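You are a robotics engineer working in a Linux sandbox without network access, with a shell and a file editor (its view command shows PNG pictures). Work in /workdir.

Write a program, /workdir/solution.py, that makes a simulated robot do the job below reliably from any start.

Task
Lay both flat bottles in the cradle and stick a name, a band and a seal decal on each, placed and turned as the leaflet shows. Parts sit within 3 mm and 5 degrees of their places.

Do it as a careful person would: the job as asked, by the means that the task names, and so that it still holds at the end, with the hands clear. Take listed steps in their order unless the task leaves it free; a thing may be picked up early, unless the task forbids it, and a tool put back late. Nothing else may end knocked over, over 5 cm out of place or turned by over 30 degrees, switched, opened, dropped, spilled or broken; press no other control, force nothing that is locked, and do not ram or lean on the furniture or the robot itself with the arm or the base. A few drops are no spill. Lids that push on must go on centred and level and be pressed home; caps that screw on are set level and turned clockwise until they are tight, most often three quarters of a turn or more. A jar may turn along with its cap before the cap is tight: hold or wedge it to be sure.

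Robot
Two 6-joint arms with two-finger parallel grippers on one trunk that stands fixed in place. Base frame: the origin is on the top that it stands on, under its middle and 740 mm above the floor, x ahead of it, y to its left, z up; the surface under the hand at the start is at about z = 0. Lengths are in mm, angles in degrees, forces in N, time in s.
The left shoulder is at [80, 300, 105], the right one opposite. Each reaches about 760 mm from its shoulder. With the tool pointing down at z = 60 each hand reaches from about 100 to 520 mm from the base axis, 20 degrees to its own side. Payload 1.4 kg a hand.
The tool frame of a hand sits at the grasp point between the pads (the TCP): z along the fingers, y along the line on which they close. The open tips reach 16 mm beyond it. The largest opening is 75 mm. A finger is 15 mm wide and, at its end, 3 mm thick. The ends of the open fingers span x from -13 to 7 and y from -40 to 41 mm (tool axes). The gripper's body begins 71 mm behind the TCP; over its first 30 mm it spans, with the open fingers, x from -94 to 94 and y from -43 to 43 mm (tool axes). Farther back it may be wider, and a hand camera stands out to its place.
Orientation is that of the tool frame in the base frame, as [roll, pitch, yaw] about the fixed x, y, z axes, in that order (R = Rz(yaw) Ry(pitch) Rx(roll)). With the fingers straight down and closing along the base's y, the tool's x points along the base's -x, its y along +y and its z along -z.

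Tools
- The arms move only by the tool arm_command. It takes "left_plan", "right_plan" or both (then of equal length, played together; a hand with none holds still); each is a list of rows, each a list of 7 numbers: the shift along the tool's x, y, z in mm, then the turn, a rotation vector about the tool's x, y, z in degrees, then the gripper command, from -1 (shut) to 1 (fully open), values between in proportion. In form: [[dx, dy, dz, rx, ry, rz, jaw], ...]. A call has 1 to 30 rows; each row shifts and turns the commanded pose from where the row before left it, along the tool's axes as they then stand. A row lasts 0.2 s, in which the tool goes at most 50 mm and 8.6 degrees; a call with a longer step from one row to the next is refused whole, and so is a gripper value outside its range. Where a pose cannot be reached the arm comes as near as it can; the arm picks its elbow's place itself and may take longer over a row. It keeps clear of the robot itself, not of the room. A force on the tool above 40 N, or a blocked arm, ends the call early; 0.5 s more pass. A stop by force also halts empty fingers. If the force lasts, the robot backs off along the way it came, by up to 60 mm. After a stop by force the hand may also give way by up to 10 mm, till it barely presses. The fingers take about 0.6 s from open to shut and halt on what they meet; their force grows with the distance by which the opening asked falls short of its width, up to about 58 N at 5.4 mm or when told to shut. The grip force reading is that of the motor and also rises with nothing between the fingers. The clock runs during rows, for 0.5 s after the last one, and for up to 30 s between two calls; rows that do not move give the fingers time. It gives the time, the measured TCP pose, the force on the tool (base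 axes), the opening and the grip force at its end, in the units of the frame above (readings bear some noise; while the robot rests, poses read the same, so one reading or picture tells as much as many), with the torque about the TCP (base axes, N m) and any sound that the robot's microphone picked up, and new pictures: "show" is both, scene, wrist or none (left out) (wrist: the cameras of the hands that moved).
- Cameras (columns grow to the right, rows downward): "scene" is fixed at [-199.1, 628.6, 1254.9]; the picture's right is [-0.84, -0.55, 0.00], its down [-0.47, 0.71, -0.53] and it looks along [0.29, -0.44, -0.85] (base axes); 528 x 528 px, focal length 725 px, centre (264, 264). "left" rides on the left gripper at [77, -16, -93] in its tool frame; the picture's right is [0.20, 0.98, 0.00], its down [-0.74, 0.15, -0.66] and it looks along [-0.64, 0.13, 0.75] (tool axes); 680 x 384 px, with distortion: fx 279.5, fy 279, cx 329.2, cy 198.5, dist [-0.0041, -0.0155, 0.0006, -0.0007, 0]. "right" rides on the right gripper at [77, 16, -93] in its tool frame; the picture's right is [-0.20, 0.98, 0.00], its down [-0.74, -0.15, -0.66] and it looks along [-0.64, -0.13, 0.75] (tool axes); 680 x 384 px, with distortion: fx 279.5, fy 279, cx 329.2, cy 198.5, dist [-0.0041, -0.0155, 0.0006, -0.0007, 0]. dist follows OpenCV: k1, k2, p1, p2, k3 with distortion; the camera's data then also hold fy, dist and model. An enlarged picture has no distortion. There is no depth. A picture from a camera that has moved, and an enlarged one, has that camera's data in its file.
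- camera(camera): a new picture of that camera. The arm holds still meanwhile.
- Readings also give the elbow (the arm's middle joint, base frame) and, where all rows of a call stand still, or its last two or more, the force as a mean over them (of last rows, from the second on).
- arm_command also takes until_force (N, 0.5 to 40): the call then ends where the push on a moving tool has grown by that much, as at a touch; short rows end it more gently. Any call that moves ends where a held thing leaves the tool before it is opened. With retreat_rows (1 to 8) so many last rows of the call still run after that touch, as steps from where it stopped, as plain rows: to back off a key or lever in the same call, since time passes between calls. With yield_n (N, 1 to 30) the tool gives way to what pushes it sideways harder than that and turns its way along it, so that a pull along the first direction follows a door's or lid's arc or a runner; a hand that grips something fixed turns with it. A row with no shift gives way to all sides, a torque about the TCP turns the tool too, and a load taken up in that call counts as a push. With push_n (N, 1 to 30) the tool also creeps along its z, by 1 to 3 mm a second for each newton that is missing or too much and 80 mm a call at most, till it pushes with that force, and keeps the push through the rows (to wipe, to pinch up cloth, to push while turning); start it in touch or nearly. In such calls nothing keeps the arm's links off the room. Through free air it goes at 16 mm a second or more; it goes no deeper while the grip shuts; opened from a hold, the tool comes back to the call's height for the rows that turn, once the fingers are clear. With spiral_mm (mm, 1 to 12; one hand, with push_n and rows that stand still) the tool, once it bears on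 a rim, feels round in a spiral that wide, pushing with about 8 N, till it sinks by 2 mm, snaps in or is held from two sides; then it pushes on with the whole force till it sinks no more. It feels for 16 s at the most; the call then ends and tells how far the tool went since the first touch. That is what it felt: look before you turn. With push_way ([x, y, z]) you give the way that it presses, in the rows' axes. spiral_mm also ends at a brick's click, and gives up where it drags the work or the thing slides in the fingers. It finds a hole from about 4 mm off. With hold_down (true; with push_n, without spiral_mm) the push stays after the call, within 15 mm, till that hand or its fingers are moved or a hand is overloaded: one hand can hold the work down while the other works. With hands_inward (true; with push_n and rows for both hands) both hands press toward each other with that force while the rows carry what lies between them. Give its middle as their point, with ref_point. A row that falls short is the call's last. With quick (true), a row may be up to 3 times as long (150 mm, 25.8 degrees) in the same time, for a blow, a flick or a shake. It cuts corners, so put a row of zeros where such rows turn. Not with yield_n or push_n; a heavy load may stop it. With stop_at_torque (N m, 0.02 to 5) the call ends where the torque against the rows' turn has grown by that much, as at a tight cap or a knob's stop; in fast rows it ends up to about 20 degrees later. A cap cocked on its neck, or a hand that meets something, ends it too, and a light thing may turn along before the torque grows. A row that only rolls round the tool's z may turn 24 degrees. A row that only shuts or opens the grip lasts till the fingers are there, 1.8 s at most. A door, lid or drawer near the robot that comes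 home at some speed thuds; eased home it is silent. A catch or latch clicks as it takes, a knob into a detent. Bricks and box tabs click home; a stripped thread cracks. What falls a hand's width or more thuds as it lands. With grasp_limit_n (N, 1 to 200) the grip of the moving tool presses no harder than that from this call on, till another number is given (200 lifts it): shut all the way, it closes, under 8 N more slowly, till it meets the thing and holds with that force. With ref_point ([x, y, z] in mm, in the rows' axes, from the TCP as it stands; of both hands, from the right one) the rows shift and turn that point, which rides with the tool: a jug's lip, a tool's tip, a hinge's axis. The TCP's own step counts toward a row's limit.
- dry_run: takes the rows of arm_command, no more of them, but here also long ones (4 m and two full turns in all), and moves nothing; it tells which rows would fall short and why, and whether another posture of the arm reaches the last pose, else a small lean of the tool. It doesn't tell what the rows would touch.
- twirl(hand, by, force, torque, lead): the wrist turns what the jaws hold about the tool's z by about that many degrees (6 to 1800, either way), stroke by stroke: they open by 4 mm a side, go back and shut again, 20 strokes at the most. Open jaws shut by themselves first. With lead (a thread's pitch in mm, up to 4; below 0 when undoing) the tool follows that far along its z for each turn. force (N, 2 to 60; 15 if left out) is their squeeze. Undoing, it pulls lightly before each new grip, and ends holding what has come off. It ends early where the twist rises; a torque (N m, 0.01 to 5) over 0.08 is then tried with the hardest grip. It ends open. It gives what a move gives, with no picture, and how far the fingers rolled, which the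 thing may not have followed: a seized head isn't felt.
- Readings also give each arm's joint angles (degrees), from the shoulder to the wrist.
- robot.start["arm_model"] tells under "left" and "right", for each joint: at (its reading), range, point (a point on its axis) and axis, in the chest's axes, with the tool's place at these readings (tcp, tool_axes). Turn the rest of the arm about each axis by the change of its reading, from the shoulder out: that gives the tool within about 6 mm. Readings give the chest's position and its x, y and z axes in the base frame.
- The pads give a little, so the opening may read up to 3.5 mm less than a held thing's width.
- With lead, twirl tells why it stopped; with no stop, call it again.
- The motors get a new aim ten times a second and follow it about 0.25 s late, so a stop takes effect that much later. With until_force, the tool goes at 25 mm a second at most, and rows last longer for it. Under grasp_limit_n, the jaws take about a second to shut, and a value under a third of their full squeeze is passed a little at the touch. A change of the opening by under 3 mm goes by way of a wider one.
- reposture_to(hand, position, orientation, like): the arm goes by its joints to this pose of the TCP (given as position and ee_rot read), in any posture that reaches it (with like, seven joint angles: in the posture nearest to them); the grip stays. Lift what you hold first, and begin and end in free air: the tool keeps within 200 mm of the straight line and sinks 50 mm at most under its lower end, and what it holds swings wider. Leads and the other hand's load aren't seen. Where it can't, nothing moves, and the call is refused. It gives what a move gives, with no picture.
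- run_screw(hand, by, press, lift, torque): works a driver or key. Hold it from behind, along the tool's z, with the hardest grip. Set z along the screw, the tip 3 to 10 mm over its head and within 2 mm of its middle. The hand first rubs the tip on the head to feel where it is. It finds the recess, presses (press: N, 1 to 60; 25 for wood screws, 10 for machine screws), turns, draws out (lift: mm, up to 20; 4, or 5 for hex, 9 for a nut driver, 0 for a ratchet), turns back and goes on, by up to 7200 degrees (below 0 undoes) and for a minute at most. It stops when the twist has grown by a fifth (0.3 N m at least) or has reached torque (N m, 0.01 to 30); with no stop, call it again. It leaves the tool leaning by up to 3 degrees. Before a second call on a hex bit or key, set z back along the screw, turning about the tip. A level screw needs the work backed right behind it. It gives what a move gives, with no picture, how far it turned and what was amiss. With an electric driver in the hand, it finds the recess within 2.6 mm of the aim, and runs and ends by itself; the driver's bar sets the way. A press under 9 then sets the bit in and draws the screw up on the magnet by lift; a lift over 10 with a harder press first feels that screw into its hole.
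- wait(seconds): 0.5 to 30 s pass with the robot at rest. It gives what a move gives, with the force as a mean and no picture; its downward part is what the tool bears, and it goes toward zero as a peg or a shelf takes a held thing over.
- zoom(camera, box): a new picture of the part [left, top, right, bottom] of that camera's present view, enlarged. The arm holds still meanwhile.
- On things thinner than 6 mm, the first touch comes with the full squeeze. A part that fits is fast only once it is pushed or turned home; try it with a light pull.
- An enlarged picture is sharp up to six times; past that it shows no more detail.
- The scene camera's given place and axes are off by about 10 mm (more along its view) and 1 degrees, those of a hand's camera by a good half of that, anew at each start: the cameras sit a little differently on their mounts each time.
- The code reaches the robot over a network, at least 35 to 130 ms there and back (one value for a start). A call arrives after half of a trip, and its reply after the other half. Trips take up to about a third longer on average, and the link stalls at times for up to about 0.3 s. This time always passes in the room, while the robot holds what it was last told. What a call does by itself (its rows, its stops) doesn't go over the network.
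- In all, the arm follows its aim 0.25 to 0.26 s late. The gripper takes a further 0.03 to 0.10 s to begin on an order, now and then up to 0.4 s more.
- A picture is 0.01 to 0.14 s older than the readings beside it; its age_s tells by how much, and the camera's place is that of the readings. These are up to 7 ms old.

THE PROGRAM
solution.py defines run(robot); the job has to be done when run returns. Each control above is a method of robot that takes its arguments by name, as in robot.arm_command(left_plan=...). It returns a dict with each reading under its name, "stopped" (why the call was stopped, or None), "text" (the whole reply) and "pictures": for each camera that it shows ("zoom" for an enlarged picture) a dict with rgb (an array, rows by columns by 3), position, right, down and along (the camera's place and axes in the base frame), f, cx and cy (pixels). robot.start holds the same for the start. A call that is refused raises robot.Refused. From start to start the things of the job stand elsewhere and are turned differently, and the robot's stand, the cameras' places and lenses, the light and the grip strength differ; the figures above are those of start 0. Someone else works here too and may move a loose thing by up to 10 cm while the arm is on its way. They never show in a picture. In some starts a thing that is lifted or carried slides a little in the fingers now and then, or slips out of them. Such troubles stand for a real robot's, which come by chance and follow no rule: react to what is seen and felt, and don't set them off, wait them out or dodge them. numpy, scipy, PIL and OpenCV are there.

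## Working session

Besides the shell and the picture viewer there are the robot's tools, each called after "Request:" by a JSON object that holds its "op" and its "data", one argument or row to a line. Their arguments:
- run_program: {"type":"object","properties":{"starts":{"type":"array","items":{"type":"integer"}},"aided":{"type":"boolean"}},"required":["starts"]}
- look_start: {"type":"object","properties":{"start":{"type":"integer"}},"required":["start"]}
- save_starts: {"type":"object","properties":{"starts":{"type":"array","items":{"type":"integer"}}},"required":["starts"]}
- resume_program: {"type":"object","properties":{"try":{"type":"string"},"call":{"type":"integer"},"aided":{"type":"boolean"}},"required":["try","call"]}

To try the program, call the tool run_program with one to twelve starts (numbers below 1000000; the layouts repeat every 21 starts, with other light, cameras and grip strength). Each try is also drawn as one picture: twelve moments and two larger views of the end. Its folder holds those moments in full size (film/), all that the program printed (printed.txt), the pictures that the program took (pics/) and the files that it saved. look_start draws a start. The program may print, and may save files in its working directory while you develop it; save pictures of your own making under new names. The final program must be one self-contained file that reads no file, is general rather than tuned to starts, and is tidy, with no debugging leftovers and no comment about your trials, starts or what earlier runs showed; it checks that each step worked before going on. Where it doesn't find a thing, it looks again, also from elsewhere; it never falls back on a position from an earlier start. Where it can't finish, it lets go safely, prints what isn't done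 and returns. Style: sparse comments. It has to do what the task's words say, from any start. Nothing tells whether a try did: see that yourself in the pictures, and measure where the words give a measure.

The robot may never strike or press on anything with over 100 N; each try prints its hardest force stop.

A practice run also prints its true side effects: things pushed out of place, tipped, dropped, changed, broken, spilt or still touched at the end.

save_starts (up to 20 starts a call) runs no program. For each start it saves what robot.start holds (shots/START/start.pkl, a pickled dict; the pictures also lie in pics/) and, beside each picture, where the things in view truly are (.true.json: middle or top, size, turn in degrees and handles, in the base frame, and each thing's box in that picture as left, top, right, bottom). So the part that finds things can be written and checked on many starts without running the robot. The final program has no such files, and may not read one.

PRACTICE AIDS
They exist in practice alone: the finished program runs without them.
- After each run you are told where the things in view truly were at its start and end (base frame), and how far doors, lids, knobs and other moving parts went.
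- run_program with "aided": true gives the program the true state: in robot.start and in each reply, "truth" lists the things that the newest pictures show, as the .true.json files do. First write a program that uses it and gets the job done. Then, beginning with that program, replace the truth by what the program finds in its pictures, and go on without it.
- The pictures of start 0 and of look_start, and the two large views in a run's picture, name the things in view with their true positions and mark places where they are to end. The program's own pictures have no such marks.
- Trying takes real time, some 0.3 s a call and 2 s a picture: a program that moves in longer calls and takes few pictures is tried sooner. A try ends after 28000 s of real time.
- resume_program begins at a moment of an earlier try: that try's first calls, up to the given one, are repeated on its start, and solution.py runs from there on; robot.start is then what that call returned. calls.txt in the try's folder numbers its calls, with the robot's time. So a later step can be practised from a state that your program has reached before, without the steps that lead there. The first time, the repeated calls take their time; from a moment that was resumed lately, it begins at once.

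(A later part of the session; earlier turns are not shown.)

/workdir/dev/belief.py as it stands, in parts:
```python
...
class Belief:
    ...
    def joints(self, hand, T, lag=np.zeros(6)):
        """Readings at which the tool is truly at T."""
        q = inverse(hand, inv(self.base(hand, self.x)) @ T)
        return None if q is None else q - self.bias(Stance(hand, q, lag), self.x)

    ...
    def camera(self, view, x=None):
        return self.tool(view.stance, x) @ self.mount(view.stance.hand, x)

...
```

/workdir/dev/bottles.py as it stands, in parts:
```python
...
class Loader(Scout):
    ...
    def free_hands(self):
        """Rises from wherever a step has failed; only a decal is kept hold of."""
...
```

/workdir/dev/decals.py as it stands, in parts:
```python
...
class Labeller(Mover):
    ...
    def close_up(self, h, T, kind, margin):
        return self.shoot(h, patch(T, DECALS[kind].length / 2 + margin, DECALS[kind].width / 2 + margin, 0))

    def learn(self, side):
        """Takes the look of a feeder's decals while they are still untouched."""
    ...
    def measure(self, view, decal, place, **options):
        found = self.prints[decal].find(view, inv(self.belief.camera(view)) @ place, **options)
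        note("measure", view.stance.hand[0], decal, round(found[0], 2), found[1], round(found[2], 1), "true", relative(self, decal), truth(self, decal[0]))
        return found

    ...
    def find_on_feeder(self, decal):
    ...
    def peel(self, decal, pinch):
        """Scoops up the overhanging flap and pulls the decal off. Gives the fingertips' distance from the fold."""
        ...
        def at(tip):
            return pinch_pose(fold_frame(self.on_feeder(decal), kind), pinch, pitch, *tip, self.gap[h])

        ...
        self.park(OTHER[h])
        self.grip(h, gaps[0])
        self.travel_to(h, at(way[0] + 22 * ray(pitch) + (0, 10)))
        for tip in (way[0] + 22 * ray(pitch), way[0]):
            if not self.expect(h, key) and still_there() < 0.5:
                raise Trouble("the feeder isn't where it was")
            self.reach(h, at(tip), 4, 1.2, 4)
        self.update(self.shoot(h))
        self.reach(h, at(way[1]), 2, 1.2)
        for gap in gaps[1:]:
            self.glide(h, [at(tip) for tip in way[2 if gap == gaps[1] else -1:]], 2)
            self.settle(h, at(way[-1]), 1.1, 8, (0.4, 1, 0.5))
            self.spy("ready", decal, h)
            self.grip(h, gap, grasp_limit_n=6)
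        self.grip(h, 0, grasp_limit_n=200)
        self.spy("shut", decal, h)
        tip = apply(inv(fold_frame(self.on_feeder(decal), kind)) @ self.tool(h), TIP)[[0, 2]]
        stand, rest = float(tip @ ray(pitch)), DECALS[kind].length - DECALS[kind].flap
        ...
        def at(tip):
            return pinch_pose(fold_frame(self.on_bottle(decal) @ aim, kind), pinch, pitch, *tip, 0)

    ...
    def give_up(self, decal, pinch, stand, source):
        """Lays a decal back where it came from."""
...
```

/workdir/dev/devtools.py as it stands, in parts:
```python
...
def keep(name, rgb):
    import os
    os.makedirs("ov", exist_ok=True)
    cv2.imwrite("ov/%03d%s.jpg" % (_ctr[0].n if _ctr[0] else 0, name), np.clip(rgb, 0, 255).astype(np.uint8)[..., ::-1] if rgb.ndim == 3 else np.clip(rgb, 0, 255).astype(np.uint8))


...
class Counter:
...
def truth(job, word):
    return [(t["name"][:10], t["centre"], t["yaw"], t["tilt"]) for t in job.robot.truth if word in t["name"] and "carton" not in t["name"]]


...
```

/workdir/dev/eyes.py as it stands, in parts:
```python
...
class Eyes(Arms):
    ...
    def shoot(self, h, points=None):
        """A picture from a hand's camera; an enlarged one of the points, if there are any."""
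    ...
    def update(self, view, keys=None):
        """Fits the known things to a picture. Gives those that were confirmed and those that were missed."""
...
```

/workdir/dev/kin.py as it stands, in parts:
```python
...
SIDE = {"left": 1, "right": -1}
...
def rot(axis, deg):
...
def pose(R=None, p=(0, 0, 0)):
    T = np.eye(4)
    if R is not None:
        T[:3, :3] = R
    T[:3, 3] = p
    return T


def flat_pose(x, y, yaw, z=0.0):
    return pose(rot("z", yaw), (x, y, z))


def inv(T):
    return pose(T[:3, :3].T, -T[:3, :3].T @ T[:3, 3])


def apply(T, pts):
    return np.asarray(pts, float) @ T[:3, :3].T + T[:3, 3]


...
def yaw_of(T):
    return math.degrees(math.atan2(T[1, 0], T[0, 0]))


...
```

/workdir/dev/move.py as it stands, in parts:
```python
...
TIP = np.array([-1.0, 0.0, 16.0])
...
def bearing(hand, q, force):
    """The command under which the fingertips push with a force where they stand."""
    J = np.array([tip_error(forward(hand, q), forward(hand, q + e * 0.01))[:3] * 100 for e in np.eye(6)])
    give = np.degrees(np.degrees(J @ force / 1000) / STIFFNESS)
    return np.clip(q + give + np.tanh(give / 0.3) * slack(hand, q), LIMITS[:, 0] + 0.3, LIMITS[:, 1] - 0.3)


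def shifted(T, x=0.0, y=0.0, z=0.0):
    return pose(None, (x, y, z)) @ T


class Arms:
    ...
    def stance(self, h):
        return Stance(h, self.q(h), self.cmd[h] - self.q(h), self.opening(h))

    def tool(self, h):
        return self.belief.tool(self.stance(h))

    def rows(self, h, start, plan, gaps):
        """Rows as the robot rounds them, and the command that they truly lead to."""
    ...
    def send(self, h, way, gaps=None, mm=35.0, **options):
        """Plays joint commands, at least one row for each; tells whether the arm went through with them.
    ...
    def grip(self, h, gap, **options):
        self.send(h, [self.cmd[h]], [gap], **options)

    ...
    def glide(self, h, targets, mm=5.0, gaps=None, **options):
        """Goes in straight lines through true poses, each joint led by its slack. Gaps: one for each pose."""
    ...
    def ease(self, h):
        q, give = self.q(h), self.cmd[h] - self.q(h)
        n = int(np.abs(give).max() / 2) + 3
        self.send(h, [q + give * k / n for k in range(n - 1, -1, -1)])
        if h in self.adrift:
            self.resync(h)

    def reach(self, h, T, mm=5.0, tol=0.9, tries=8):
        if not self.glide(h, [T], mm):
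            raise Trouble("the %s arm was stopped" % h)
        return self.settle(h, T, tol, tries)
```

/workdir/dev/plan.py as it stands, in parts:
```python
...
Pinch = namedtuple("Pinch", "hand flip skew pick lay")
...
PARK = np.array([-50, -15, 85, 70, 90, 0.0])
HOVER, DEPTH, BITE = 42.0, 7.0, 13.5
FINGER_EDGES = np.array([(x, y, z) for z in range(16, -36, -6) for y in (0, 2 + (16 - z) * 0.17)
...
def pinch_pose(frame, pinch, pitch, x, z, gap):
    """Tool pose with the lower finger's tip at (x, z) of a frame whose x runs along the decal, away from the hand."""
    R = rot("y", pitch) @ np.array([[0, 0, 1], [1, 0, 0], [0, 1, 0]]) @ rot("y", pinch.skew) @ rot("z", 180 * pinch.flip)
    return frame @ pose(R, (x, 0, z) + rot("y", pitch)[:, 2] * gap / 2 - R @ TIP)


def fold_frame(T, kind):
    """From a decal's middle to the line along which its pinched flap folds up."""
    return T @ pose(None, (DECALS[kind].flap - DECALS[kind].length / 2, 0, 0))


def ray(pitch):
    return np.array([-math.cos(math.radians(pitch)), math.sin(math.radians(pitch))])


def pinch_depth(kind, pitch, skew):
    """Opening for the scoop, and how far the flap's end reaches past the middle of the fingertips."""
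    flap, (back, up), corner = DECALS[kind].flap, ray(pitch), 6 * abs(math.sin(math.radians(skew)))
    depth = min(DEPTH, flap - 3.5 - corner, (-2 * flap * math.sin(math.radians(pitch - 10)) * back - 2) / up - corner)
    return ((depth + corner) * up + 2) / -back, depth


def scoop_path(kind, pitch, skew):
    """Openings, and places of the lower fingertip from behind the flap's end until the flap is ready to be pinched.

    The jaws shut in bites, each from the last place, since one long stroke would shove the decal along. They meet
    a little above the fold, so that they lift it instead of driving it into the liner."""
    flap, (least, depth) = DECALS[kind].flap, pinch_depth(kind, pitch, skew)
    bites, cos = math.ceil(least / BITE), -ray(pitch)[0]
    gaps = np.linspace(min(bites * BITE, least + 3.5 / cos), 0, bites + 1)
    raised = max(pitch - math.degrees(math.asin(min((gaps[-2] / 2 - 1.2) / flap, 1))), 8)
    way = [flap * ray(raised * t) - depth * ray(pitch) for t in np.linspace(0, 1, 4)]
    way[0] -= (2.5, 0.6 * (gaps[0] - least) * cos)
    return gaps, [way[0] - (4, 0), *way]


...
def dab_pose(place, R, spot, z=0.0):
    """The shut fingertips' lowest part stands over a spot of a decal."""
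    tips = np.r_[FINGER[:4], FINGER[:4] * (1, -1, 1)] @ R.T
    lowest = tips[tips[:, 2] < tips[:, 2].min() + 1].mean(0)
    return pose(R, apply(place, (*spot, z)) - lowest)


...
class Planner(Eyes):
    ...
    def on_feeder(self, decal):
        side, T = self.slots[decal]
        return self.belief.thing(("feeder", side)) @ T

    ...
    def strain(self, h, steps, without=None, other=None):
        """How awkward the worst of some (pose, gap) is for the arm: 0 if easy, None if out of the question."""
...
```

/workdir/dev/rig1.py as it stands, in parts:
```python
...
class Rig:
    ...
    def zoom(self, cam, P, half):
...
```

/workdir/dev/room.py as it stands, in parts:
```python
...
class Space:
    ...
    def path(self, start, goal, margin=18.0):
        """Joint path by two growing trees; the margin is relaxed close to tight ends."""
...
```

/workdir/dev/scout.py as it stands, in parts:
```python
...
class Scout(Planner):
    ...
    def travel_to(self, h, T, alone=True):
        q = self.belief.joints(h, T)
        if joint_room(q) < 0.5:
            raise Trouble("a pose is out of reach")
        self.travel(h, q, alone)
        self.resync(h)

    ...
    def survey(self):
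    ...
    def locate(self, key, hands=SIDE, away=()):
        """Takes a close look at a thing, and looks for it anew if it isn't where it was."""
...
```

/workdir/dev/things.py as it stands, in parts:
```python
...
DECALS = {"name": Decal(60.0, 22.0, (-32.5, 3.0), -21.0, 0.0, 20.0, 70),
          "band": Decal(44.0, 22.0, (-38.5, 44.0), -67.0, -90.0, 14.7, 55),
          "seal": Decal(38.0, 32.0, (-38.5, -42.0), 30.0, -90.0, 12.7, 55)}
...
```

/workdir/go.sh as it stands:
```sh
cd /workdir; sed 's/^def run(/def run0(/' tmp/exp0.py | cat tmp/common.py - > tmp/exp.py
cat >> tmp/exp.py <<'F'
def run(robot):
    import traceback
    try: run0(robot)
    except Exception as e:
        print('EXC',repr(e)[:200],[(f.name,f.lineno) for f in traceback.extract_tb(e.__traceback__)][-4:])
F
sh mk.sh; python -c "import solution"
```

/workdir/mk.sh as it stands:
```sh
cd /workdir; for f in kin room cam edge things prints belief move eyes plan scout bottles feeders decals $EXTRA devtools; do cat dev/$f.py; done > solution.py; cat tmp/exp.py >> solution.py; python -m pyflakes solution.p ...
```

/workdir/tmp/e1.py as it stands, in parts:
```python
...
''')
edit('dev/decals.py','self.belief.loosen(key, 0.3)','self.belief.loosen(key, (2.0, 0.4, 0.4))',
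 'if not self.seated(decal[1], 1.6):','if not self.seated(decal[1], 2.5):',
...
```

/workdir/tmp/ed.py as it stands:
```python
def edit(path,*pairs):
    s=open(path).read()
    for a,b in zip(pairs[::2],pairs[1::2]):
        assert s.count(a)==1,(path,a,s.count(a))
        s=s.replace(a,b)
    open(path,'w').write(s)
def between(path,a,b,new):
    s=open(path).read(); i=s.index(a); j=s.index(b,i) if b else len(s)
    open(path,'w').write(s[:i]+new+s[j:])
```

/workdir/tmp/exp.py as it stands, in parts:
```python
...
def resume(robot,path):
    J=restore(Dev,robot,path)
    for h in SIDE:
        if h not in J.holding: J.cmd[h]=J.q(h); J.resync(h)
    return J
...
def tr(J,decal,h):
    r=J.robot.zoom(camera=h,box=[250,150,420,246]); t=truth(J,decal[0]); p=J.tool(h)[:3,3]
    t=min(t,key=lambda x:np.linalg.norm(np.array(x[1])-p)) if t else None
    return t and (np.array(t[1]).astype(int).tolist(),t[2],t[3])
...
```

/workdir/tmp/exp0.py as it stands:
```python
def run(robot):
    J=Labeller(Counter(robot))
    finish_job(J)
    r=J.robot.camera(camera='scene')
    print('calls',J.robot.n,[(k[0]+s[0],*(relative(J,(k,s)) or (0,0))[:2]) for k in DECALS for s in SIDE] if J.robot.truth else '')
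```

View /workdir/tmp/a.png

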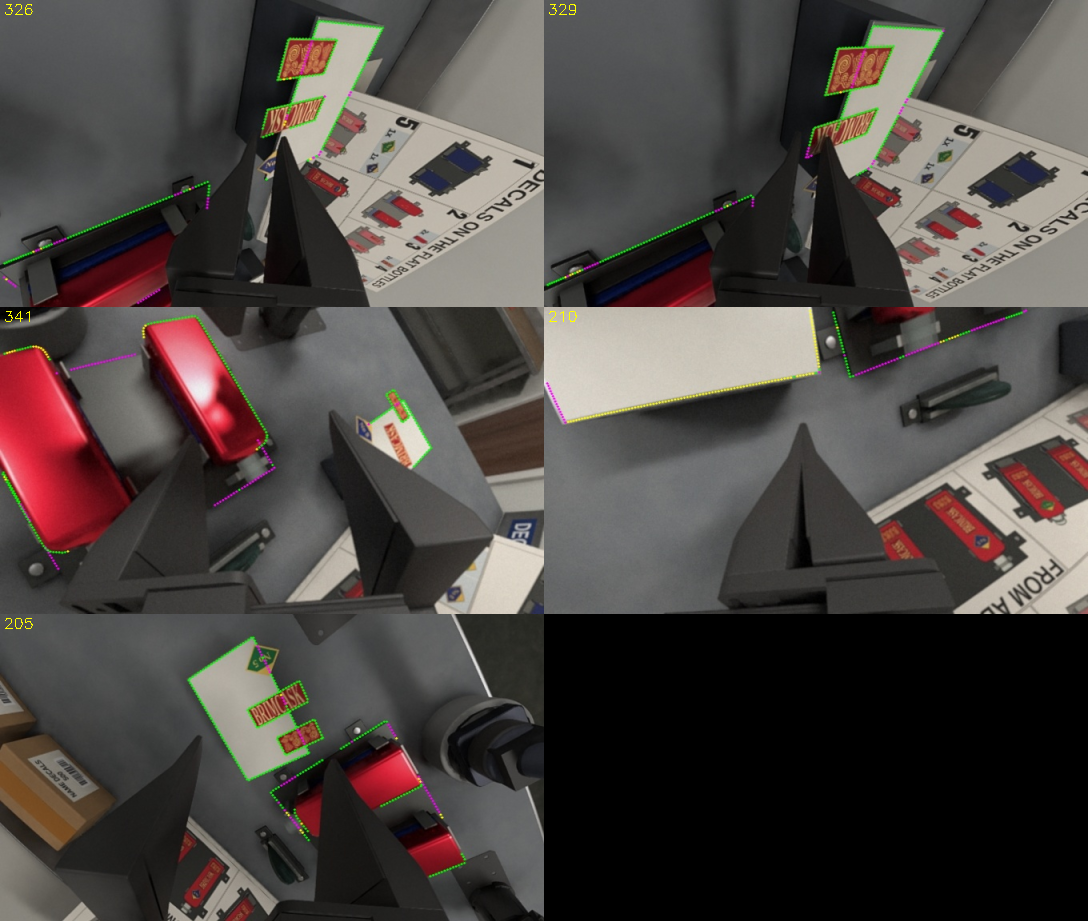

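```bash
cd /workdir; cat > tmp/rp.py <<'E'
def run(robot):
    run,a,b,cam,box,word,split=eval(open('/workdir/tmp/rp.txt').read())
    A={n:(k,kw) for n,k,kw in map(eval,open('/workdir/runs/%s/args.txt'%run))}
    def show(tag,r,h):
        z=robot.zoom(camera=cam,box=box); keep(tag,z['pictures']['zoom']['rgb']); p=np.array(r[h+'_position'])
        t=min([(np.linalg.norm(x['centre']-p),x['centre'],x['yaw'],x['tilt']) for x in z['truth'] if word in x['name'] and 'carton' not in x['name']] or [[0]])[1:]
        print(tag,r[h+'_position'],r[h+'_ft_force'],r[h+'_finger_gap'],r['stopped'] and 'STOP' or '',t)
    for n in range(a+1,b+1):
        k,kw=A[n]
        if k!='arm_command': getattr(robot,k)(**kw); continue
        key=[x for x in kw if x.endswith('_plan')][0]; rows=kw[key]; m=split.get(n,30)
        for i in range(0,len(rows),m):
            show('c%d_%02d'%(n,i),robot.arm_command(**dict(kw,**{key:rows[i:i+m]})),key[:-5])
E
cp tmp/rp.py tmp/exp0.py; echo "'108_start95',329,336,'left',[250,120,450,233],'name',{336:8}" > tmp/rp.txt; sh go.sh
```

```text
(no output)
```

Request:
{"op": "resume_program", "data": {
  "try": "108_start95",
  "call": 329,
  "aided": true
}}

```text
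start 95: the program ran to its end; ended at 614 s after 18 calls; force stops 0; side effects: dc name is still touched; picture: runs/109_start95/film.png
truly, at the start (base frame, mm): flat red bottle middle [135.0, 467.0, 17.0], turned -93.0 degrees; band decal middle [240.0, 317.0, 75.0], turned 17.0 degrees; name decal middle [257.0, 280.0, 75.0], turned -73.0 degrees; blue seal decal middle [265.0, 235.0, 75.0], turned 17.0 degrees; flat red bottle middle [297.0, -353.0, 17.0], turned -57.0 degrees; band decal middle [163.0, -134.0, 75.0], turned -9.0 degrees; name decal middle [163.0, -175.0, 75.0], turned -99.0 degrees; green seal decal middle [149.0, -219.0, 75.0], turned -9.0 degrees; decal feeder middle [289.0, 286.0, 38.0], turned -73.0 degrees; name decal carton middle [560.0, -290.0, 35.0], turned -87.0 degrees; decal feeder middle [194.0, -183.0, 38.0], turned -99.0 degrees; seal decal carton middle [550.0, -465.0, 35.0], turned -95.0 degrees; decal squeegee middle [315.0, 40.0, 30.0], turned -90.0 degrees; leaflet middle [488.0, 77.0, 133.0], turned -86.0 degrees
truly, at the end (base frame, mm): flat red bottle middle [167.0, 108.0, 43.0], turned -90.0 degrees; band decal middle [271.0, 331.0, 75.0], turned 0.0 degrees; name decal middle [283.0, 289.0, 115.0], turned -91.0 degrees; blue seal decal middle [271.0, 245.0, 75.0], turned 0.0 degrees; flat red bottle middle [167.0, -28.0, 43.0], turned -90.0 degrees; green seal decal middle [275.0, -227.0, 75.0], turned -34.0 degrees; decal feeder middle [310.0, 287.0, 38.0], turned -90.0 degrees; decal squeegee middle [315.0, 40.0, 30.0], turned -90.0 degrees; leaflet middle [488.0, 77.0, 133.0], turned -86.0 degrees; decal feeder middle [331.0, -214.0, 38.0], turned -124.0 degrees; seal decal carton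 middle [550.0, -465.0, 35.0], turned -95.0 degrees; orange roller middle [295.0, -868.0, 20.0], turned 0.0 degrees
c330_00 [243.0, 289.4, 86.8] [-0.2, -0.2, 0.2] 14.0  ([277.0, 290.0, 75.0], -90.0, 0)
c331_00 [243.7, 290.3, 86.8] [0.0, 0.6, -0.5] 14.0  ([277.0, 290.0, 75.0], -90.0, 0)
c332_00 [249.2, 290.1, 97.7] [0.3, 0.4, -1.2] 14.0  ([278.0, 290.0, 80.0], -90.0, 0)
c333_00 [251.0, 288.3, 99.4] [0.0, 1.1, 0.8] 14.0  ([279.0, 290.0, 81.0], -90.0, 0)
c334_00 [251.4, 288.8, 100.3] [0.3, -0.8, 0.5] 0.0  ([283.0, 289.0, 83.0], -91.0, 3)
c335_00 [251.4, 288.8, 100.3] [-0.8, -0.9, 0.2] 0.0  ([283.0, 289.0, 83.0], -91.0, 3)
c336_00 [257.1, 289.4, 123.6] [-0.9, -1.3, -2.8] 0.0  ([284.0, 289.0, 96.0], -91.0, 41)
c336_08 [260.0, 287.7, 139.3] [-0.1, 0.2, -1.4] 0.0  ([283.0, 289.0, 108.0], -91.0, 51)
c336_16 [259.8, 288.3, 145.7] [-0.9, 0.8, 0.0] 0.0  ([283.0, 289.0, 115.0], -91.0, 51)
```

```bash
cd /workdir; echo "'108_start95',335,336,'left',[250,120,450,233],'name',{336:4}" > tmp/rp.txt; sh go.sh
```

```text
(no output)
```

Request:
{"op": "resume_program", "data": {
  "try": "108_start95",
  "call": 335,
  "aided": true
}}

```text
start 95: the program ran to its end; ended at 615 s after 10 calls; force stops 0; side effects: none; picture: runs/110_start95/film.png
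truly, at the start (base frame, mm): flat red bottle middle [135.0, 467.0, 17.0], turned -93.0 degrees; band decal middle [240.0, 317.0, 75.0], turned 17.0 degrees; name decal middle [257.0, 280.0, 75.0], turned -73.0 degrees; blue seal decal middle [265.0, 235.0, 75.0], turned 17.0 degrees; flat red bottle middle [297.0, -353.0, 17.0], turned -57.0 degrees; band decal middle [163.0, -134.0, 75.0], turned -9.0 degrees; name decal middle [163.0, -175.0, 75.0], turned -99.0 degrees; green seal decal middle [149.0, -219.0, 75.0], turned -9.0 degrees; decal feeder middle [289.0, 286.0, 38.0], turned -73.0 degrees; name decal carton middle [560.0, -290.0, 35.0], turned -87.0 degrees; decal feeder middle [194.0, -183.0, 38.0], turned -99.0 degrees; seal decal carton middle [550.0, -465.0, 35.0], turned -95.0 degrees; decal squeegee middle [315.0, 40.0, 30.0], turned -90.0 degrees; leaflet middle [488.0, 77.0, 133.0], turned -86.0 degrees
truly, at the end (base frame, mm): flat red bottle middle [167.0, 108.0, 43.0], turned -90.0 degrees; band decal middle [271.0, 331.0, 75.0], turned 0.0 degrees; name decal middle [313.0, 286.0, 75.0], turned -98.0 degrees; blue seal decal middle [271.0, 245.0, 75.0], turned 0.0 degrees; flat red bottle middle [167.0, -28.0, 43.0], turned -90.0 degrees; green seal decal middle [275.0, -227.0, 75.0], turned -34.0 degrees; decal feeder middle [310.0, 287.0, 38.0], turned -90.0 degrees; decal squeegee middle [315.0, 40.0, 30.0], turned -90.0 degrees; leaflet middle [488.0, 77.0, 133.0], turned -86.0 degrees; decal feeder middle [331.0, -214.0, 38.0], turned -124.0 degrees; seal decal carton middle [550.0, -465.0, 35.0], turned -95.0 degrees; orange roller middle [295.0, -868.0, 20.0], turned 0.0 degrees
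c336_00 [255.2, 289.7, 111.6] [0.0, -0.1, -0.9] 0.0  ([313.0, 286.0, 75.0], -98.0, 0)
c336_04 [258.0, 288.8, 122.0] [0.1, 0.6, -1.8] 0.0  ([313.0, 286.0, 75.0], -98.0, 0)
c336_08 [260.4, 289.7, 131.7] [-1.1, -0.9, -2.2] 0.0  ([313.0, 286.0, 75.0], -98.0, 0)
c336_12 [260.1, 289.0, 141.4] [0.3, 0.8, -1.0] 0.0  ([313.0, 286.0, 75.0], -98.0, 0)
c336_16 [260.8, 288.8, 145.8] [-0.2, 0.2, 0.3] 0.0  ([313.0, 286.0, 75.0], -98.0, 0)
```

```bash
cd /workdir; grep "^(33[0-5]," runs/108_start95/args.txt | cut -c1-420; cat > tmp/e.py <<'E'
import sys; sys.path.insert(0,'tmp')
from ed import *
edit('tmp/rp.py','''    for n in range(a+1,b+1):
''','''    show('first',robot.start,'left' if 'left_plan' in A[b][1] else 'right')
    for n in range(a+1,b+1):
''')
E
python tmp/e.py; cp tmp/rp.py tmp/exp0.py; echo "'108_start95',333,335,'left',[250,120,450,233],'name',{}" > tmp/rp.txt; sh go.sh
```

```text
(330, 'arm_command', {'left_plan': [[1.0, 1.4, 1.3, -0.08, 0.41, -0.59, -0.64], [0.9, 1.3, 0.9, -0.07, 0.29, -0.05, -0.64], [0.2, 1.0, 0.9, -0.1, 0.15, -0.29, -0.64], [-0.0, -0.0, -0.0, 0.0, 0.0, 0.0, -0.64]]})
(331, 'arm_command', {'left_plan': [[1.0, -0.2, -0.4, 0.03, 0.14, 0.13, -0.64], [0.0, -0.0, -0.0, -0.0, -0.0, -0.0, -0.64]]})
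(332, 'arm_command', {'left_plan': [[-1.4, 7.0, -3.6, -0.77, -0.28, -0.22, -0.64], [-0.9, 1.3, -0.3, 0.18, -0.28, 0.0, -0.64], [-0.0, 2.8, -0.5, -0.28, 0.06, -0.1, -0.64], [1.7, -2.1, -1.3, 0.97, 0.35, 0.38, -0.64], [0.5, 1.5, -1.2, 0.01, 0.14, 0.03, -0.64], [-0.4, 1.8, -0.6, 0.0, -0.12, -0.02, -0.64], [0.0, 2.0, -0.7, -0.04, -0.02, -0.01, -0.64], [0.0, 0.0, -0.0, 0.0, 0.0, 0.0, -0.64]]})
(333, 'arm_command', {'left_plan': [[-1.8, 2.8, 0.9, -1.15, -0.19, 0.23, -0.64], [0.0, 0.0, -0.0, -0.0, 0.0, -0.0, -0.64]]})
(334, 'arm_command', {'left_plan': [[0.0, 0.0, 0.0, 0.0, 0.0, 0.0, -1.0]], 'grasp_limit_n': 6})
(335, 'arm_command', {'left_plan': [[0.0, 0.0, 0.0, 0.0, 0.0, 0.0, -1.0]], 'grasp_limit_n': 200})
```

Request:
{"op": "resume_program", "data": {
  "try": "108_start95",
  "call": 333,
  "aided": true
}}

```text
start 95: the program ran to its end; ended at 608 s after 5 calls; force stops 0; side effects: dc name is still touched; picture: runs/111_start95/film.png
truly, at the start (base frame, mm): flat red bottle middle [135.0, 467.0, 17.0], turned -93.0 degrees; band decal middle [240.0, 317.0, 75.0], turned 17.0 degrees; name decal middle [257.0, 280.0, 75.0], turned -73.0 degrees; blue seal decal middle [265.0, 235.0, 75.0], turned 17.0 degrees; flat red bottle middle [297.0, -353.0, 17.0], turned -57.0 degrees; band decal middle [163.0, -134.0, 75.0], turned -9.0 degrees; name decal middle [163.0, -175.0, 75.0], turned -99.0 degrees; green seal decal middle [149.0, -219.0, 75.0], turned -9.0 degrees; decal feeder middle [289.0, 286.0, 38.0], turned -73.0 degrees; name decal carton middle [560.0, -290.0, 35.0], turned -87.0 degrees; decal feeder middle [194.0, -183.0, 38.0], turned -99.0 degrees; seal decal carton middle [550.0, -465.0, 35.0], turned -95.0 degrees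; decal squeegee middle [315.0, 40.0, 30.0], turned -90.0 degrees; leaflet middle [488.0, 77.0, 133.0], turned -86.0 degrees
truly, at the end (base frame, mm): flat red bottle middle [167.0, 108.0, 43.0], turned -90.0 degrees; band decal middle [271.0, 331.0, 75.0], turned 0.0 degrees; name decal middle [289.0, 290.0, 82.0], turned -90.0 degrees; blue seal decal middle [271.0, 245.0, 75.0], turned 0.0 degrees; flat red bottle middle [167.0, -28.0, 43.0], turned -90.0 degrees; green seal decal middle [275.0, -227.0, 75.0], turned -34.0 degrees; decal feeder middle [310.0, 287.0, 38.0], turned -90.0 degrees; decal squeegee middle [315.0, 40.0, 30.0], turned -90.0 degrees; leaflet middle [488.0, 77.0, 133.0], turned -86.0 degrees; decal feeder middle [331.0, -214.0, 38.0], turned -124.0 degrees; seal decal carton middle [550.0, -465.0, 35.0], turned -95.0 degrees; orange roller middle [295.0, -868.0, 20.0], turned 0.0 degrees
first [250.8, 289.3, 98.6] [-0.2, -0.3, -0.1] 14.0  ([281.0, 290.0, 80.0], -90.0, 9)
c334_00 [253.2, 288.5, 101.1] [0.7, 0.9, 1.3] 0.0  ([289.0, 290.0, 82.0], -90.0, 0)
c335_00 [253.3, 288.8, 101.3] [1.5, 1.3, -0.4] 0.0  ([289.0, 290.0, 82.0], -90.0, 0)
```

```bash
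cd /workdir; cat tmp/q3.py; python tmp/q3.py 108 | cut -c1-170 | head -90; python tmp/q4.py 108
```

```text
import re,glob,sys,math,numpy as np
rows=[]
for f in sorted(sum([glob.glob('runs/%s*/log.txt'%r) for r in sys.argv[1:]],[])):
    L=open(f).read().split('\n'); cur=None
    for i,l in enumerate(L):
        m=re.match(r"(\d+) \('(\w+)', '(\w+)'\) (\S+) Pinch\(hand='(\w+)', flip=(\d), skew=(-?\d+), pick=(\d+)",l)
        if m: cur=m.groups()
        m=re.match(r"(\d+) stand \[ *(\S+) +(\S+) *\]",l)
        if m:
            x,z=float(m.group(2)),float(m.group(3)); p=math.radians(int(cur[7]))
            nxt=[k for k in L[i+1:i+8] if 'lookout' in k or 'TROUBLE' in k][:1]
            ok=bool(nxt) and 'lookout' in nxt[0]
            rows.append((cur[1],round(x*math.sin(p)+z*math.cos(p),1),round(-x*math.cos(p)+z*math.sin(p),1),cur[4][0]+cur[2][0],int(cur[7]),int(cur[6]),ok,f[5:16],m.group(1)))
for kind in ('name','band','seal'):
    r=sorted(x for x in rows if x[0]==kind)
    print(kind,'ok',[x[1] for x in r if x[6]]); print('   stand',sorted(x[2] for x in r if x[6]))
    for x in r:
        if not x[6]: print('   FAIL',x[1:])
name ok [-0.8, -0.5, -0.3, 0.2, 0.5, 0.5, 0.6, 0.6, 0.6, 0.6, 0.7, 0.7, 0.7, 0.9, 0.9, 1.0, 2.3, 2.5, 2.7, 3.4, 3.8, 4.1, 4.7, 5.1]
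   stand [11.1, 11.5, 11.8, 11.9, 11.9, 12.0, 12.1, 12.1, 12.2, 12.2, 12.2, 12.3, 12.4, 12.7, 12.8, 12.8, 13.1, 13.2, 13.2, 13.3, 13.3, 13.7, 14.2, 14.6]
band ok [-0.7, -0.2, -0.2, -0.1, -0.1, 0.3, 0.5, 0.7, 0.7, 0.7, 0.8, 1.2, 1.4, 1.4, 1.7, 1.8, 2.3, 2.4, 2.6, 3.0, 3.2, 5.2, 5.4]
   stand [6.1, 6.3, 6.5, 6.5, 6.7, 6.9, 7.0, 7.0, 7.1, 7.2, 7.3, 7.3, 7.3, 7.3, 7.4, 7.7, 7.8, 8.0, 8.4, 8.4, 8.5, 8.6, 8.7]
   FAIL (6.3, 8.0, 'lr', 40, 0, False, '108_start78', '388')
seal ok [-0.9, -0.8, -0.7, 0.1, 0.1, 0.4, 0.9, 1.0, 1.0, 1.1, 1.1, 1.2, 1.2, 1.3, 1.5, 1.7, 1.8, 1.9, 2.1, 3.0, 3.8, 3.8, 7.6, 8.2]
   stand [3.7, 4.1, 4.5, 4.7, 5.0, 5.0, 5.2, 5.2, 5.3, 5.3, 5.3, 5.3, 5.4, 5.5, 5.5, 5.5, 5.6, 5.6, 5.7, 5.9, 6.3, 6.5, 6.7, 7.1]
   FAIL (2.5, 4.4, 'lr', 50, 0, False, '108_start97', '690')
name 24 tries [ 0 16  5  3] first mean [-0.1  0.2  0.1] sd [1.6 1.2 0.4] dist [0.9 1.2 1.9 3.8]
   off-now [0.7 0.7 0.1] [5.1 1.6 0.5] now [-1.6 -0.  -0.2 -0.1  0.2  0. ] [3.3 0.4 3.9 0.2 0.9 0.2]
   final-last [-0.2  0.  -0.1] [1.1 0.5 0.3] [5.3 1.8 0.9]
band 23 tries [ 0 12  5  6] first mean [-0.7  0.5 -0.2] sd [1.4 1.5 0.4] dist [0.9 1.4 2.  4. ]
   off-now [ 0.7  0.8 -0. ] [1.2 1.9 0.4] now [-1.8 -0.1 -0.9  0.1  0.1 -0.2] [1.5 1.4 1.5 0.3 0.6 0.2]
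   final-last [0.5 0.3 0.3] [1.3 0.4 0.4] [6.3 1.7 1.9]
seal 24 tries [ 0 13  5  3  1  1  1] first mean [0.2 0.6 0.1] sd [1.  1.8 1.3] dist [0.9 1.3 2.  4. ]
   off-now [0.6 0.8 0.4] [1.1 2.4 1.8] now [-0.3  0.1  0.4 -0.1 -0.2 -0.1] [0.9 1.6 1.3 0.4 0.3 0.2]
   final-last [-0.1  0.2 -0. ] [0.4 1.2 0.5] [1.7 5.8 2.1]
108_start10 266 name l 55 stand 14.2 left 1 [12.4 13.2] [[0.7], [5.6], [5.0]] [-0. -0. -0.]
108_start96 483 seal l 50 stand 6.3 left 1 [-0.5  0.5  5.3  5.8  7.8] [[6.2], [3.9], [6.1], [6.8]] [1.3 0.6 1.2 1. ]
bear [3.5 5.  6.  6.9 7.8]
```

```bash
cd /workdir; cat > tmp/exp0.py <<'E'
def run(robot):
    J=resume(robot,'/workdir/runs/108_start95/feeders.pkl'); decal=('name','left'); h='left'; J.gap[h]=0
    def find():
        view=J.locate(('feeder','left')); close=J.close_up(view.stance.hand,J.on_feeder(decal)@pose(None,(15,0,0)),'name',30)
        T=J.on_feeder(decal)@pose(None,(15,0,0)); s,off,_=J.measure(close,decal,T,reach=28); print('found',round(s,2),off+(15,0,0)); return T@flat_pose(*off)
    for N in (2,4,7):
        T=find(); R=rot('z',yaw_of(T)+90)@rot('y',180)
        down=dab_pose(T,R,(-15,0)); J.grip(h,0); J.travel_to(h,shifted(down,z=20)); J.update(J.shoot(h)); J.reach(h,shifted(down,z=4),3,1,4); J.glide(h,[down],2)
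        run=T[:3,0]*-14
        qs=[bearing(h,J.belief.joints(h,shifted(down,*run*t)),np.array((0,0,-N))-0.7*N*T[:3,0]*min(1,t*4)) for t in (0,0,0.2,0.4,0.6,0.8,1,1)]
        for q in qs[1::2]:
            J.send(h,[(J.cmd[h]+q)/2,q,q]); print(N,apply(inv(T)@J.tool(h),TIP).round(1),J.reply[h+'_ft_force'],tr(J,decal,h))
        J.ease(h); J.glide(h,[shifted(J.tool(h),z=20)],4)
    find()
E
sh go.sh
```

```text
(no output)
```

Request:
{"op": "resume_program", "data": {
  "try": "108_start95",
  "call": 336,
  "aided": true
}}

```text
start 95: the program ran to its end; ended at 686 s after 62 calls; force stops 0; side effects: none; picture: runs/112_start95/film.png
truly, at the start (base frame, mm): flat red bottle middle [135.0, 467.0, 17.0], turned -93.0 degrees; band decal middle [240.0, 317.0, 75.0], turned 17.0 degrees; name decal middle [257.0, 280.0, 75.0], turned -73.0 degrees; blue seal decal middle [265.0, 235.0, 75.0], turned 17.0 degrees; flat red bottle middle [297.0, -353.0, 17.0], turned -57.0 degrees; band decal middle [163.0, -134.0, 75.0], turned -9.0 degrees; name decal middle [163.0, -175.0, 75.0], turned -99.0 degrees; green seal decal middle [149.0, -219.0, 75.0], turned -9.0 degrees; decal feeder middle [289.0, 286.0, 38.0], turned -73.0 degrees; name decal carton middle [560.0, -290.0, 35.0], turned -87.0 degrees; decal feeder middle [194.0, -183.0, 38.0], turned -99.0 degrees; seal decal carton middle [550.0, -465.0, 35.0], turned -95.0 degrees; decal squeegee middle [315.0, 40.0, 30.0], turned -90.0 degrees; leaflet middle [488.0, 77.0, 133.0], turned -86.0 degrees
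truly, at the end (base frame, mm): flat red bottle middle [167.0, 108.0, 43.0], turned -90.0 degrees; band decal middle [271.0, 331.0, 75.0], turned 0.0 degrees; name decal middle [313.0, 286.0, 75.0], turned -98.0 degrees; blue seal decal middle [271.0, 245.0, 75.0], turned 0.0 degrees; flat red bottle middle [167.0, -28.0, 43.0], turned -90.0 degrees; green seal decal middle [275.0, -227.0, 75.0], turned -34.0 degrees; decal feeder middle [310.0, 287.0, 38.0], turned -90.0 degrees; decal squeegee middle [315.0, 40.0, 30.0], turned -90.0 degrees; leaflet middle [488.0, 77.0, 133.0], turned -86.0 degrees; decal feeder middle [331.0, -214.0, 38.0], turned -124.0 degrees; seal decal carton middle [550.0, -465.0, 35.0], turned -95.0 degrees; orange roller middle [295.0, -868.0, 20.0], turned 0.0 degrees; heel stop middle [165.0, -855.0, 39.0], turned -94.0 degrees
found 0.97 [35.54 -3.97 -8.68]
2 [-16.2  -1.    0.2] [0.2, -0.2, 3.3] ([313, 286, 75], -98.0, 0)
2 [-18.2  -0.4   0.4] [2.8, -0.7, 3.0] ([313, 286, 75], -98.0, 0)
2 [-20.9  -0.1   0.1] [2.6, -0.7, 3.0] ([313, 286, 75], -98.0, 0)
2 [-21.   -0.1   0. ] [2.7, -1.1, 6.1] ([313, 286, 75], -98.0, 0)
found 0.96 [35.4  -3.68 -8.88]
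4 [-15.4   0.4   0. ] [-0.5, 1.0, 8.1] ([313, 286, 75], -98.0, 0)
4 [-18.8   0.7   0. ] [4.1, -0.6, 6.7] ([313, 286, 75], -98.0, 0)
4 [-21.4   1.   -0.1] [4.4, -1.2, 8.0] ([313, 286, 75], -98.0, 0)
4 [-23.5   0.6   0.2] [3.9, -1.4, 6.4] ([313, 286, 75], -98.0, 0)
found 0.94 [35.53 -3.7  -8.83]
7 [-14.3   1.1  -0.3] [0.8, 0.1, 10.5] ([313, 286, 75], -98.0, 0)
7 [-18.2   0.5  -0. ] [5.8, -1.5, 7.4] ([313, 286, 75], -98.0, 0)
7 [-22.    0.7  -0.1] [6.4, -1.4, 9.1] ([313, 286, 75], -98.0, 0)
7 [-24.4   0.6  -0.2] [5.8, -0.8, 8.8] ([313, 286, 75], -98.0, 0)
found 0.95 [35.54 -3.72 -8.74]
```

```bash
cd /workdir; cat > tmp/e.py <<'E'
import sys; sys.path.insert(0,'tmp')
from ed import *
edit('tmp/exp0.py','for N in (2,4,7):','for N,lean in ((1.5,0),(1.5,20),(3,-20)):',"R=rot('z',yaw_of(T)+90)@rot('y',180)","R=rot('z',yaw_of(T))@rot('y',lean)@rot('z',90)@rot('y',180)",'dab_pose(T,R,(-15,0))','dab_pose(T,R,(34.5,0))','0.7*N*T[:3,0]','(0.6*N+1.5)*T[:3,0]')
E
python tmp/e.py; sh go.sh
```

```text
(no output)
```

Request:
{"op": "resume_program", "data": {
  "try": "108_start95",
  "call": 336,
  "aided": true
}}

```text
start 95: the program ran to its end; ended at 642 s after 25 calls; force stops 0; side effects: none; picture: runs/113_start95/film.png
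truly, at the start (base frame, mm): flat red bottle middle [135.0, 467.0, 17.0], turned -93.0 degrees; band decal middle [240.0, 317.0, 75.0], turned 17.0 degrees; name decal middle [257.0, 280.0, 75.0], turned -73.0 degrees; blue seal decal middle [265.0, 235.0, 75.0], turned 17.0 degrees; flat red bottle middle [297.0, -353.0, 17.0], turned -57.0 degrees; band decal middle [163.0, -134.0, 75.0], turned -9.0 degrees; name decal middle [163.0, -175.0, 75.0], turned -99.0 degrees; green seal decal middle [149.0, -219.0, 75.0], turned -9.0 degrees; decal feeder middle [289.0, 286.0, 38.0], turned -73.0 degrees; name decal carton middle [560.0, -290.0, 35.0], turned -87.0 degrees; decal feeder middle [194.0, -183.0, 38.0], turned -99.0 degrees; seal decal carton middle [550.0, -465.0, 35.0], turned -95.0 degrees; decal squeegee middle [315.0, 40.0, 30.0], turned -90.0 degrees; leaflet middle [488.0, 77.0, 133.0], turned -86.0 degrees
truly, at the end (base frame, mm): flat red bottle middle [167.0, 108.0, 43.0], turned -90.0 degrees; band decal middle [271.0, 331.0, 75.0], turned 0.0 degrees; name decal middle [311.0, 287.0, 75.0], turned -99.0 degrees; blue seal decal middle [271.0, 245.0, 75.0], turned 0.0 degrees; flat red bottle middle [167.0, -28.0, 43.0], turned -90.0 degrees; green seal decal middle [275.0, -227.0, 75.0], turned -34.0 degrees; decal feeder middle [310.0, 287.0, 38.0], turned -90.0 degrees; leaflet middle [488.0, 77.0, 133.0], turned -86.0 degrees; decal squeegee middle [315.0, 40.0, 30.0], turned -90.0 degrees; decal feeder middle [331.0, -214.0, 38.0], turned -124.0 degrees; seal decal carton middle [550.0, -465.0, 35.0], turned -95.0 degrees; orange roller middle [295.0, -868.0, 20.0], turned 0.0 degrees; heel stop middle [165.0, -855.0, 39.0],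 turned -94.0 degrees
found 0.97 [35.41 -3.67 -8.84]
1.5 [33.8 -0.9  0.1] [-0.1, 0.7, 2.4] ([313, 286, 75], -98.0, 0)
1.5 [31.6 -0.7 -0.1] [3.1, -0.1, 4.4] ([313, 286, 75], -98.0, 0)
1.5 [28.2 -1.1 -0.2] [3.9, 0.2, 4.3] ([311, 287, 75], -99.0, 0)
1.5 [27.7 -1.1 -0.2] [4.8, -0.1, 4.7] ([311, 287, 75], -99.0, 0)
found 0.96 [33.32 -3.24 -9.22]
EXC Trouble('a pose is out of reach') [('run', 2526), ('run0', 2517), ('travel_to', 1440)]
```

```bash
cd /workdir; cat > tmp/exp0.py <<'E'
def run(robot):
    J=resume(robot,'/workdir/runs/108_start95/feeders.pkl'); decal=('name','left'); h='left'; J.gap[h]=0
    def find():
        view=J.locate(('feeder','left')); close=J.close_up(view.stance.hand,J.on_feeder(decal)@pose(None,(15,0,0)),'name',30)
        T=J.on_feeder(decal)@pose(None,(15,0,0)); s,off,_=J.measure(close,decal,T,reach=28); print('found',round(s,2),off+(15,0,0)); return T@flat_pose(*off)
    for N,lean in ((1,0),(1,-15)):
        T=find(); R=rot('z',yaw_of(T))@rot('y',lean)@rot('z',90)@rot('y',180)
        down=dab_pose(T,R,(34.5,0)); J.grip(h,0); J.travel_to(h,shifted(down,z=20)); J.update(J.shoot(h)); J.reach(h,shifted(down,z=4),3,1,4); J.glide(h,[down],2)
        run=T[:3,0]*-28
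        for t in np.linspace(0,1,8):
            q=bearing(h,J.belief.joints(h,shifted(down,*run*t)),np.array((0,0,-N))-3*T[:3,0]*min(1,t*4))
            J.send(h,[(J.cmd[h]+q)/2,q,q]); print(N,apply(inv(T)@J.tool(h),TIP).round(1),J.reply[h+'_ft_force'],tr(J,decal,h))
        J.ease(h); J.glide(h,[shifted(J.tool(h),z=20)],4)
    find()
E
sh go.sh
```

```text
(no output)
```

Request:
{"op": "resume_program", "data": {
  "try": "108_start95",
  "call": 336,
  "aided": true
}}

```text
start 95: the program ran to its end; ended at 679 s after 66 calls; force stops 0; side effects: none; picture: runs/114_start95/film.png
truly, at the start (base frame, mm): flat red bottle middle [135.0, 467.0, 17.0], turned -93.0 degrees; band decal middle [240.0, 317.0, 75.0], turned 17.0 degrees; name decal middle [257.0, 280.0, 75.0], turned -73.0 degrees; blue seal decal middle [265.0, 235.0, 75.0], turned 17.0 degrees; flat red bottle middle [297.0, -353.0, 17.0], turned -57.0 degrees; band decal middle [163.0, -134.0, 75.0], turned -9.0 degrees; name decal middle [163.0, -175.0, 75.0], turned -99.0 degrees; green seal decal middle [149.0, -219.0, 75.0], turned -9.0 degrees; decal feeder middle [289.0, 286.0, 38.0], turned -73.0 degrees; name decal carton middle [560.0, -290.0, 35.0], turned -87.0 degrees; decal feeder middle [194.0, -183.0, 38.0], turned -99.0 degrees; seal decal carton middle [550.0, -465.0, 35.0], turned -95.0 degrees; decal squeegee middle [315.0, 40.0, 30.0], turned -90.0 degrees; leaflet middle [488.0, 77.0, 133.0], turned -86.0 degrees
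truly, at the end (base frame, mm): flat red bottle middle [167.0, 108.0, 43.0], turned -90.0 degrees; band decal middle [271.0, 331.0, 75.0], turned 0.0 degrees; name decal middle [292.0, 290.0, 75.0], turned -99.0 degrees; blue seal decal middle [271.0, 245.0, 75.0], turned 0.0 degrees; flat red bottle middle [167.0, -28.0, 43.0], turned -90.0 degrees; green seal decal middle [275.0, -227.0, 75.0], turned -34.0 degrees; decal feeder middle [310.0, 287.0, 38.0], turned -90.0 degrees; leaflet middle [488.0, 77.0, 133.0], turned -86.0 degrees; decal squeegee middle [315.0, 40.0, 30.0], turned -90.0 degrees; decal feeder middle [331.0, -214.0, 38.0], turned -124.0 degrees; seal decal carton middle [550.0, -465.0, 35.0], turned -95.0 degrees; orange roller middle [295.0, -868.0, 20.0], turned 0.0 degrees; heel stop middle [165.0, -855.0, 39.0], turned -94.0 degrees
found 0.97 [35.44 -3.68 -8.84]
1 [34.8 -0.1  0.5] [-0.6, -0.5, 0.4] ([313, 286, 75], -98.0, 0)
1 [32.1 -0.5 -0.1] [3.4, -0.1, 3.8] ([313, 286, 75], -98.0, 0)
1 [26.2 -0.3  0. ] [4.6, -0.4, 5.3] ([309, 287, 75], -99.0, 0)
1 [22.4 -0.6 -0. ] [2.7, -0.4, 4.6] ([305, 288, 75], -99.0, 0)
1 [12.1 -1.4  0.2] [3.1, -0.5, 4.2] ([292, 290, 75], -98.0, 0)
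1 [ 9.8 -1.8  0.1] [4.1, -0.3, 4.2] ([292, 290, 75], -98.0, 0)
1 [ 7.3 -2.2  0.1] [3.2, -1.2, 4.9] ([291, 290, 79], -99.0, 20)
1 [ 3.6 -2.   0.1] [2.7, -0.6, 4.9] ([289, 291, 81], -98.0, 34)
found 0.96 [14.95  0.22 -8.85]
1 [36.4  1.2  0.7] [0.8, 0.3, 4.1] ([292, 290, 75], -98.0, 0)
1 [32.4  0.4  0.2] [1.1, 0.6, 2.8] ([292, 290, 75], -98.0, 0)
1 [29.6  0.2 -0.2] [5.7, -0.8, 2.2] ([292, 290, 75], -99.0, 0)
1 [24.3  0.   0.2] [2.1, -0.1, 3.9] ([292, 290, 75], -99.0, 0)
1 [20.3  0.1  0.1] [3.0, -0.4, 3.5] ([292, 290, 75], -99.0, 0)
1 [16.7 -0.6  0.2] [3.2, -0.3, 3.0] ([292, 290, 75], -99.0, 0)
1 [12.7 -0.8  0.2] [2.9, 0.0, 3.8] ([292, 290, 75], -99.0, 0)
1 [ 8.6 -0.5  0.2] [2.1, -1.0, 3.7] ([292, 290, 75], -99.0, 0)
found 0.94 [15.12  0.16 -8.97]
```

```bash
cd /workdir; cat > tmp/e.py <<'E'
import sys; sys.path.insert(0,'tmp')
from ed import *
edit('dev/plan.py','HOVER, DEPTH, BITE = 42.0, 7.0, 13.5','HOVER, DEPTH, BITE, ABOVE = 42.0, 7.0, 13.5, 1.2','gaps[-2] / 2 - 1.2','gaps[-2] / 2 - ABOVE')
edit('dev/decals.py','''        self.reach(h, at(way[1]), 2, 1.2)
''','''        self.spy("behind", decal, h)
        self.reach(h, at(way[1]), 2, 1.2)
        self.spy("under", decal, h)
''')
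E
python tmp/e.py; cat > tmp/picks.py <<'E'
class Picker(Labeller):
    def spy(self,tag,decal,h):
        if tag not in ('behind','under','ready','shut','peeled'): return
        P=self.on_feeder(decal); F=fold_frame(P,decal[0]); v=self.close_up(h,P,decal[0],12)
        t=min(truth(self,decal[0]) or [(0,(0,0,0),0,0)],key=lambda x:np.linalg.norm(np.array(x[1])-P[:3,3]))
        if tag=='behind': self.c0=np.array(t[1],float)
        f=self.prints[decal].find(v,inv(self.belief.camera(v))@P,held=tag!='behind',reach=9) if tag!='peeled' else (0,np.zeros(3),0)
        keep(tag,v.rgb)
        self.rec.append((tag,*(P[:3,:3].T@(t[1]-self.c0)).round(1),t[3],*apply(inv(F)@self.tool(h),TIP).round(1),round(f[0],2),*f[1].round(1),round(f[2],1)))
def run(robot):
    global DEPTH,ABOVE
    J=Picker(Counter(robot)); J.survey(); rng=np.random.default_rng(int(robot.start['pictures']['left']['rgb'].sum()))
    for side in SIDE: J.learn(side)
    for decal in itertools.product(DECALS,SIDE):
        DEPTH,ABOVE,want=rng.choice(DEPTHS),rng.choice(ABOVES),int(rng.choice(PITCHES)); kind=decal[0]; opts=[]
        try:
            J.find_on_feeder(decal); place=J.on_feeder(decal)
            for h,flip,skew in itertools.product(SIDE,(0,1),(0,15,-15)):
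                p=Pinch(h,flip,skew,want,want); gap=pinch_depth(kind,want,skew)[0]; way=scoop_path(kind,want,skew)[1]
                tips=[(t,gap) for t in (way[0]+22*ray(want),way[0],way[-1])]+[(way[-1]+(10,45),0)]
                s=J.strain(h,[(pinch_pose(fold_frame(place,kind),p,want,*t,g),g) for t,g in tips],decal)
                if s is not None: opts.append((s+0.35*abs(skew)+3*(h!=decal[1]),p))
            if not opts or min(opts)[0]>25: continue
            p=min(opts)[1]; J.rec=[]
            try: stand=J.peel(decal,p)
            finally: print(repr((kind,tuple(p[:4]),float(DEPTH),float(ABOVE),J.rec)).replace('np.float64',''),file=open('picks.txt','a'))
            del J.slots[decal]; J.give_up(decal,p,stand,place)
        except Trouble as t: print(decal,t); J.holding.clear(); J.free_hands()
DEPTHS,ABOVES,PITCHES=(7,9),(1.2,3.5),(40,50)
E
cp tmp/picks.py tmp/exp0.py; sh go.sh
```

```text
(no output)
```

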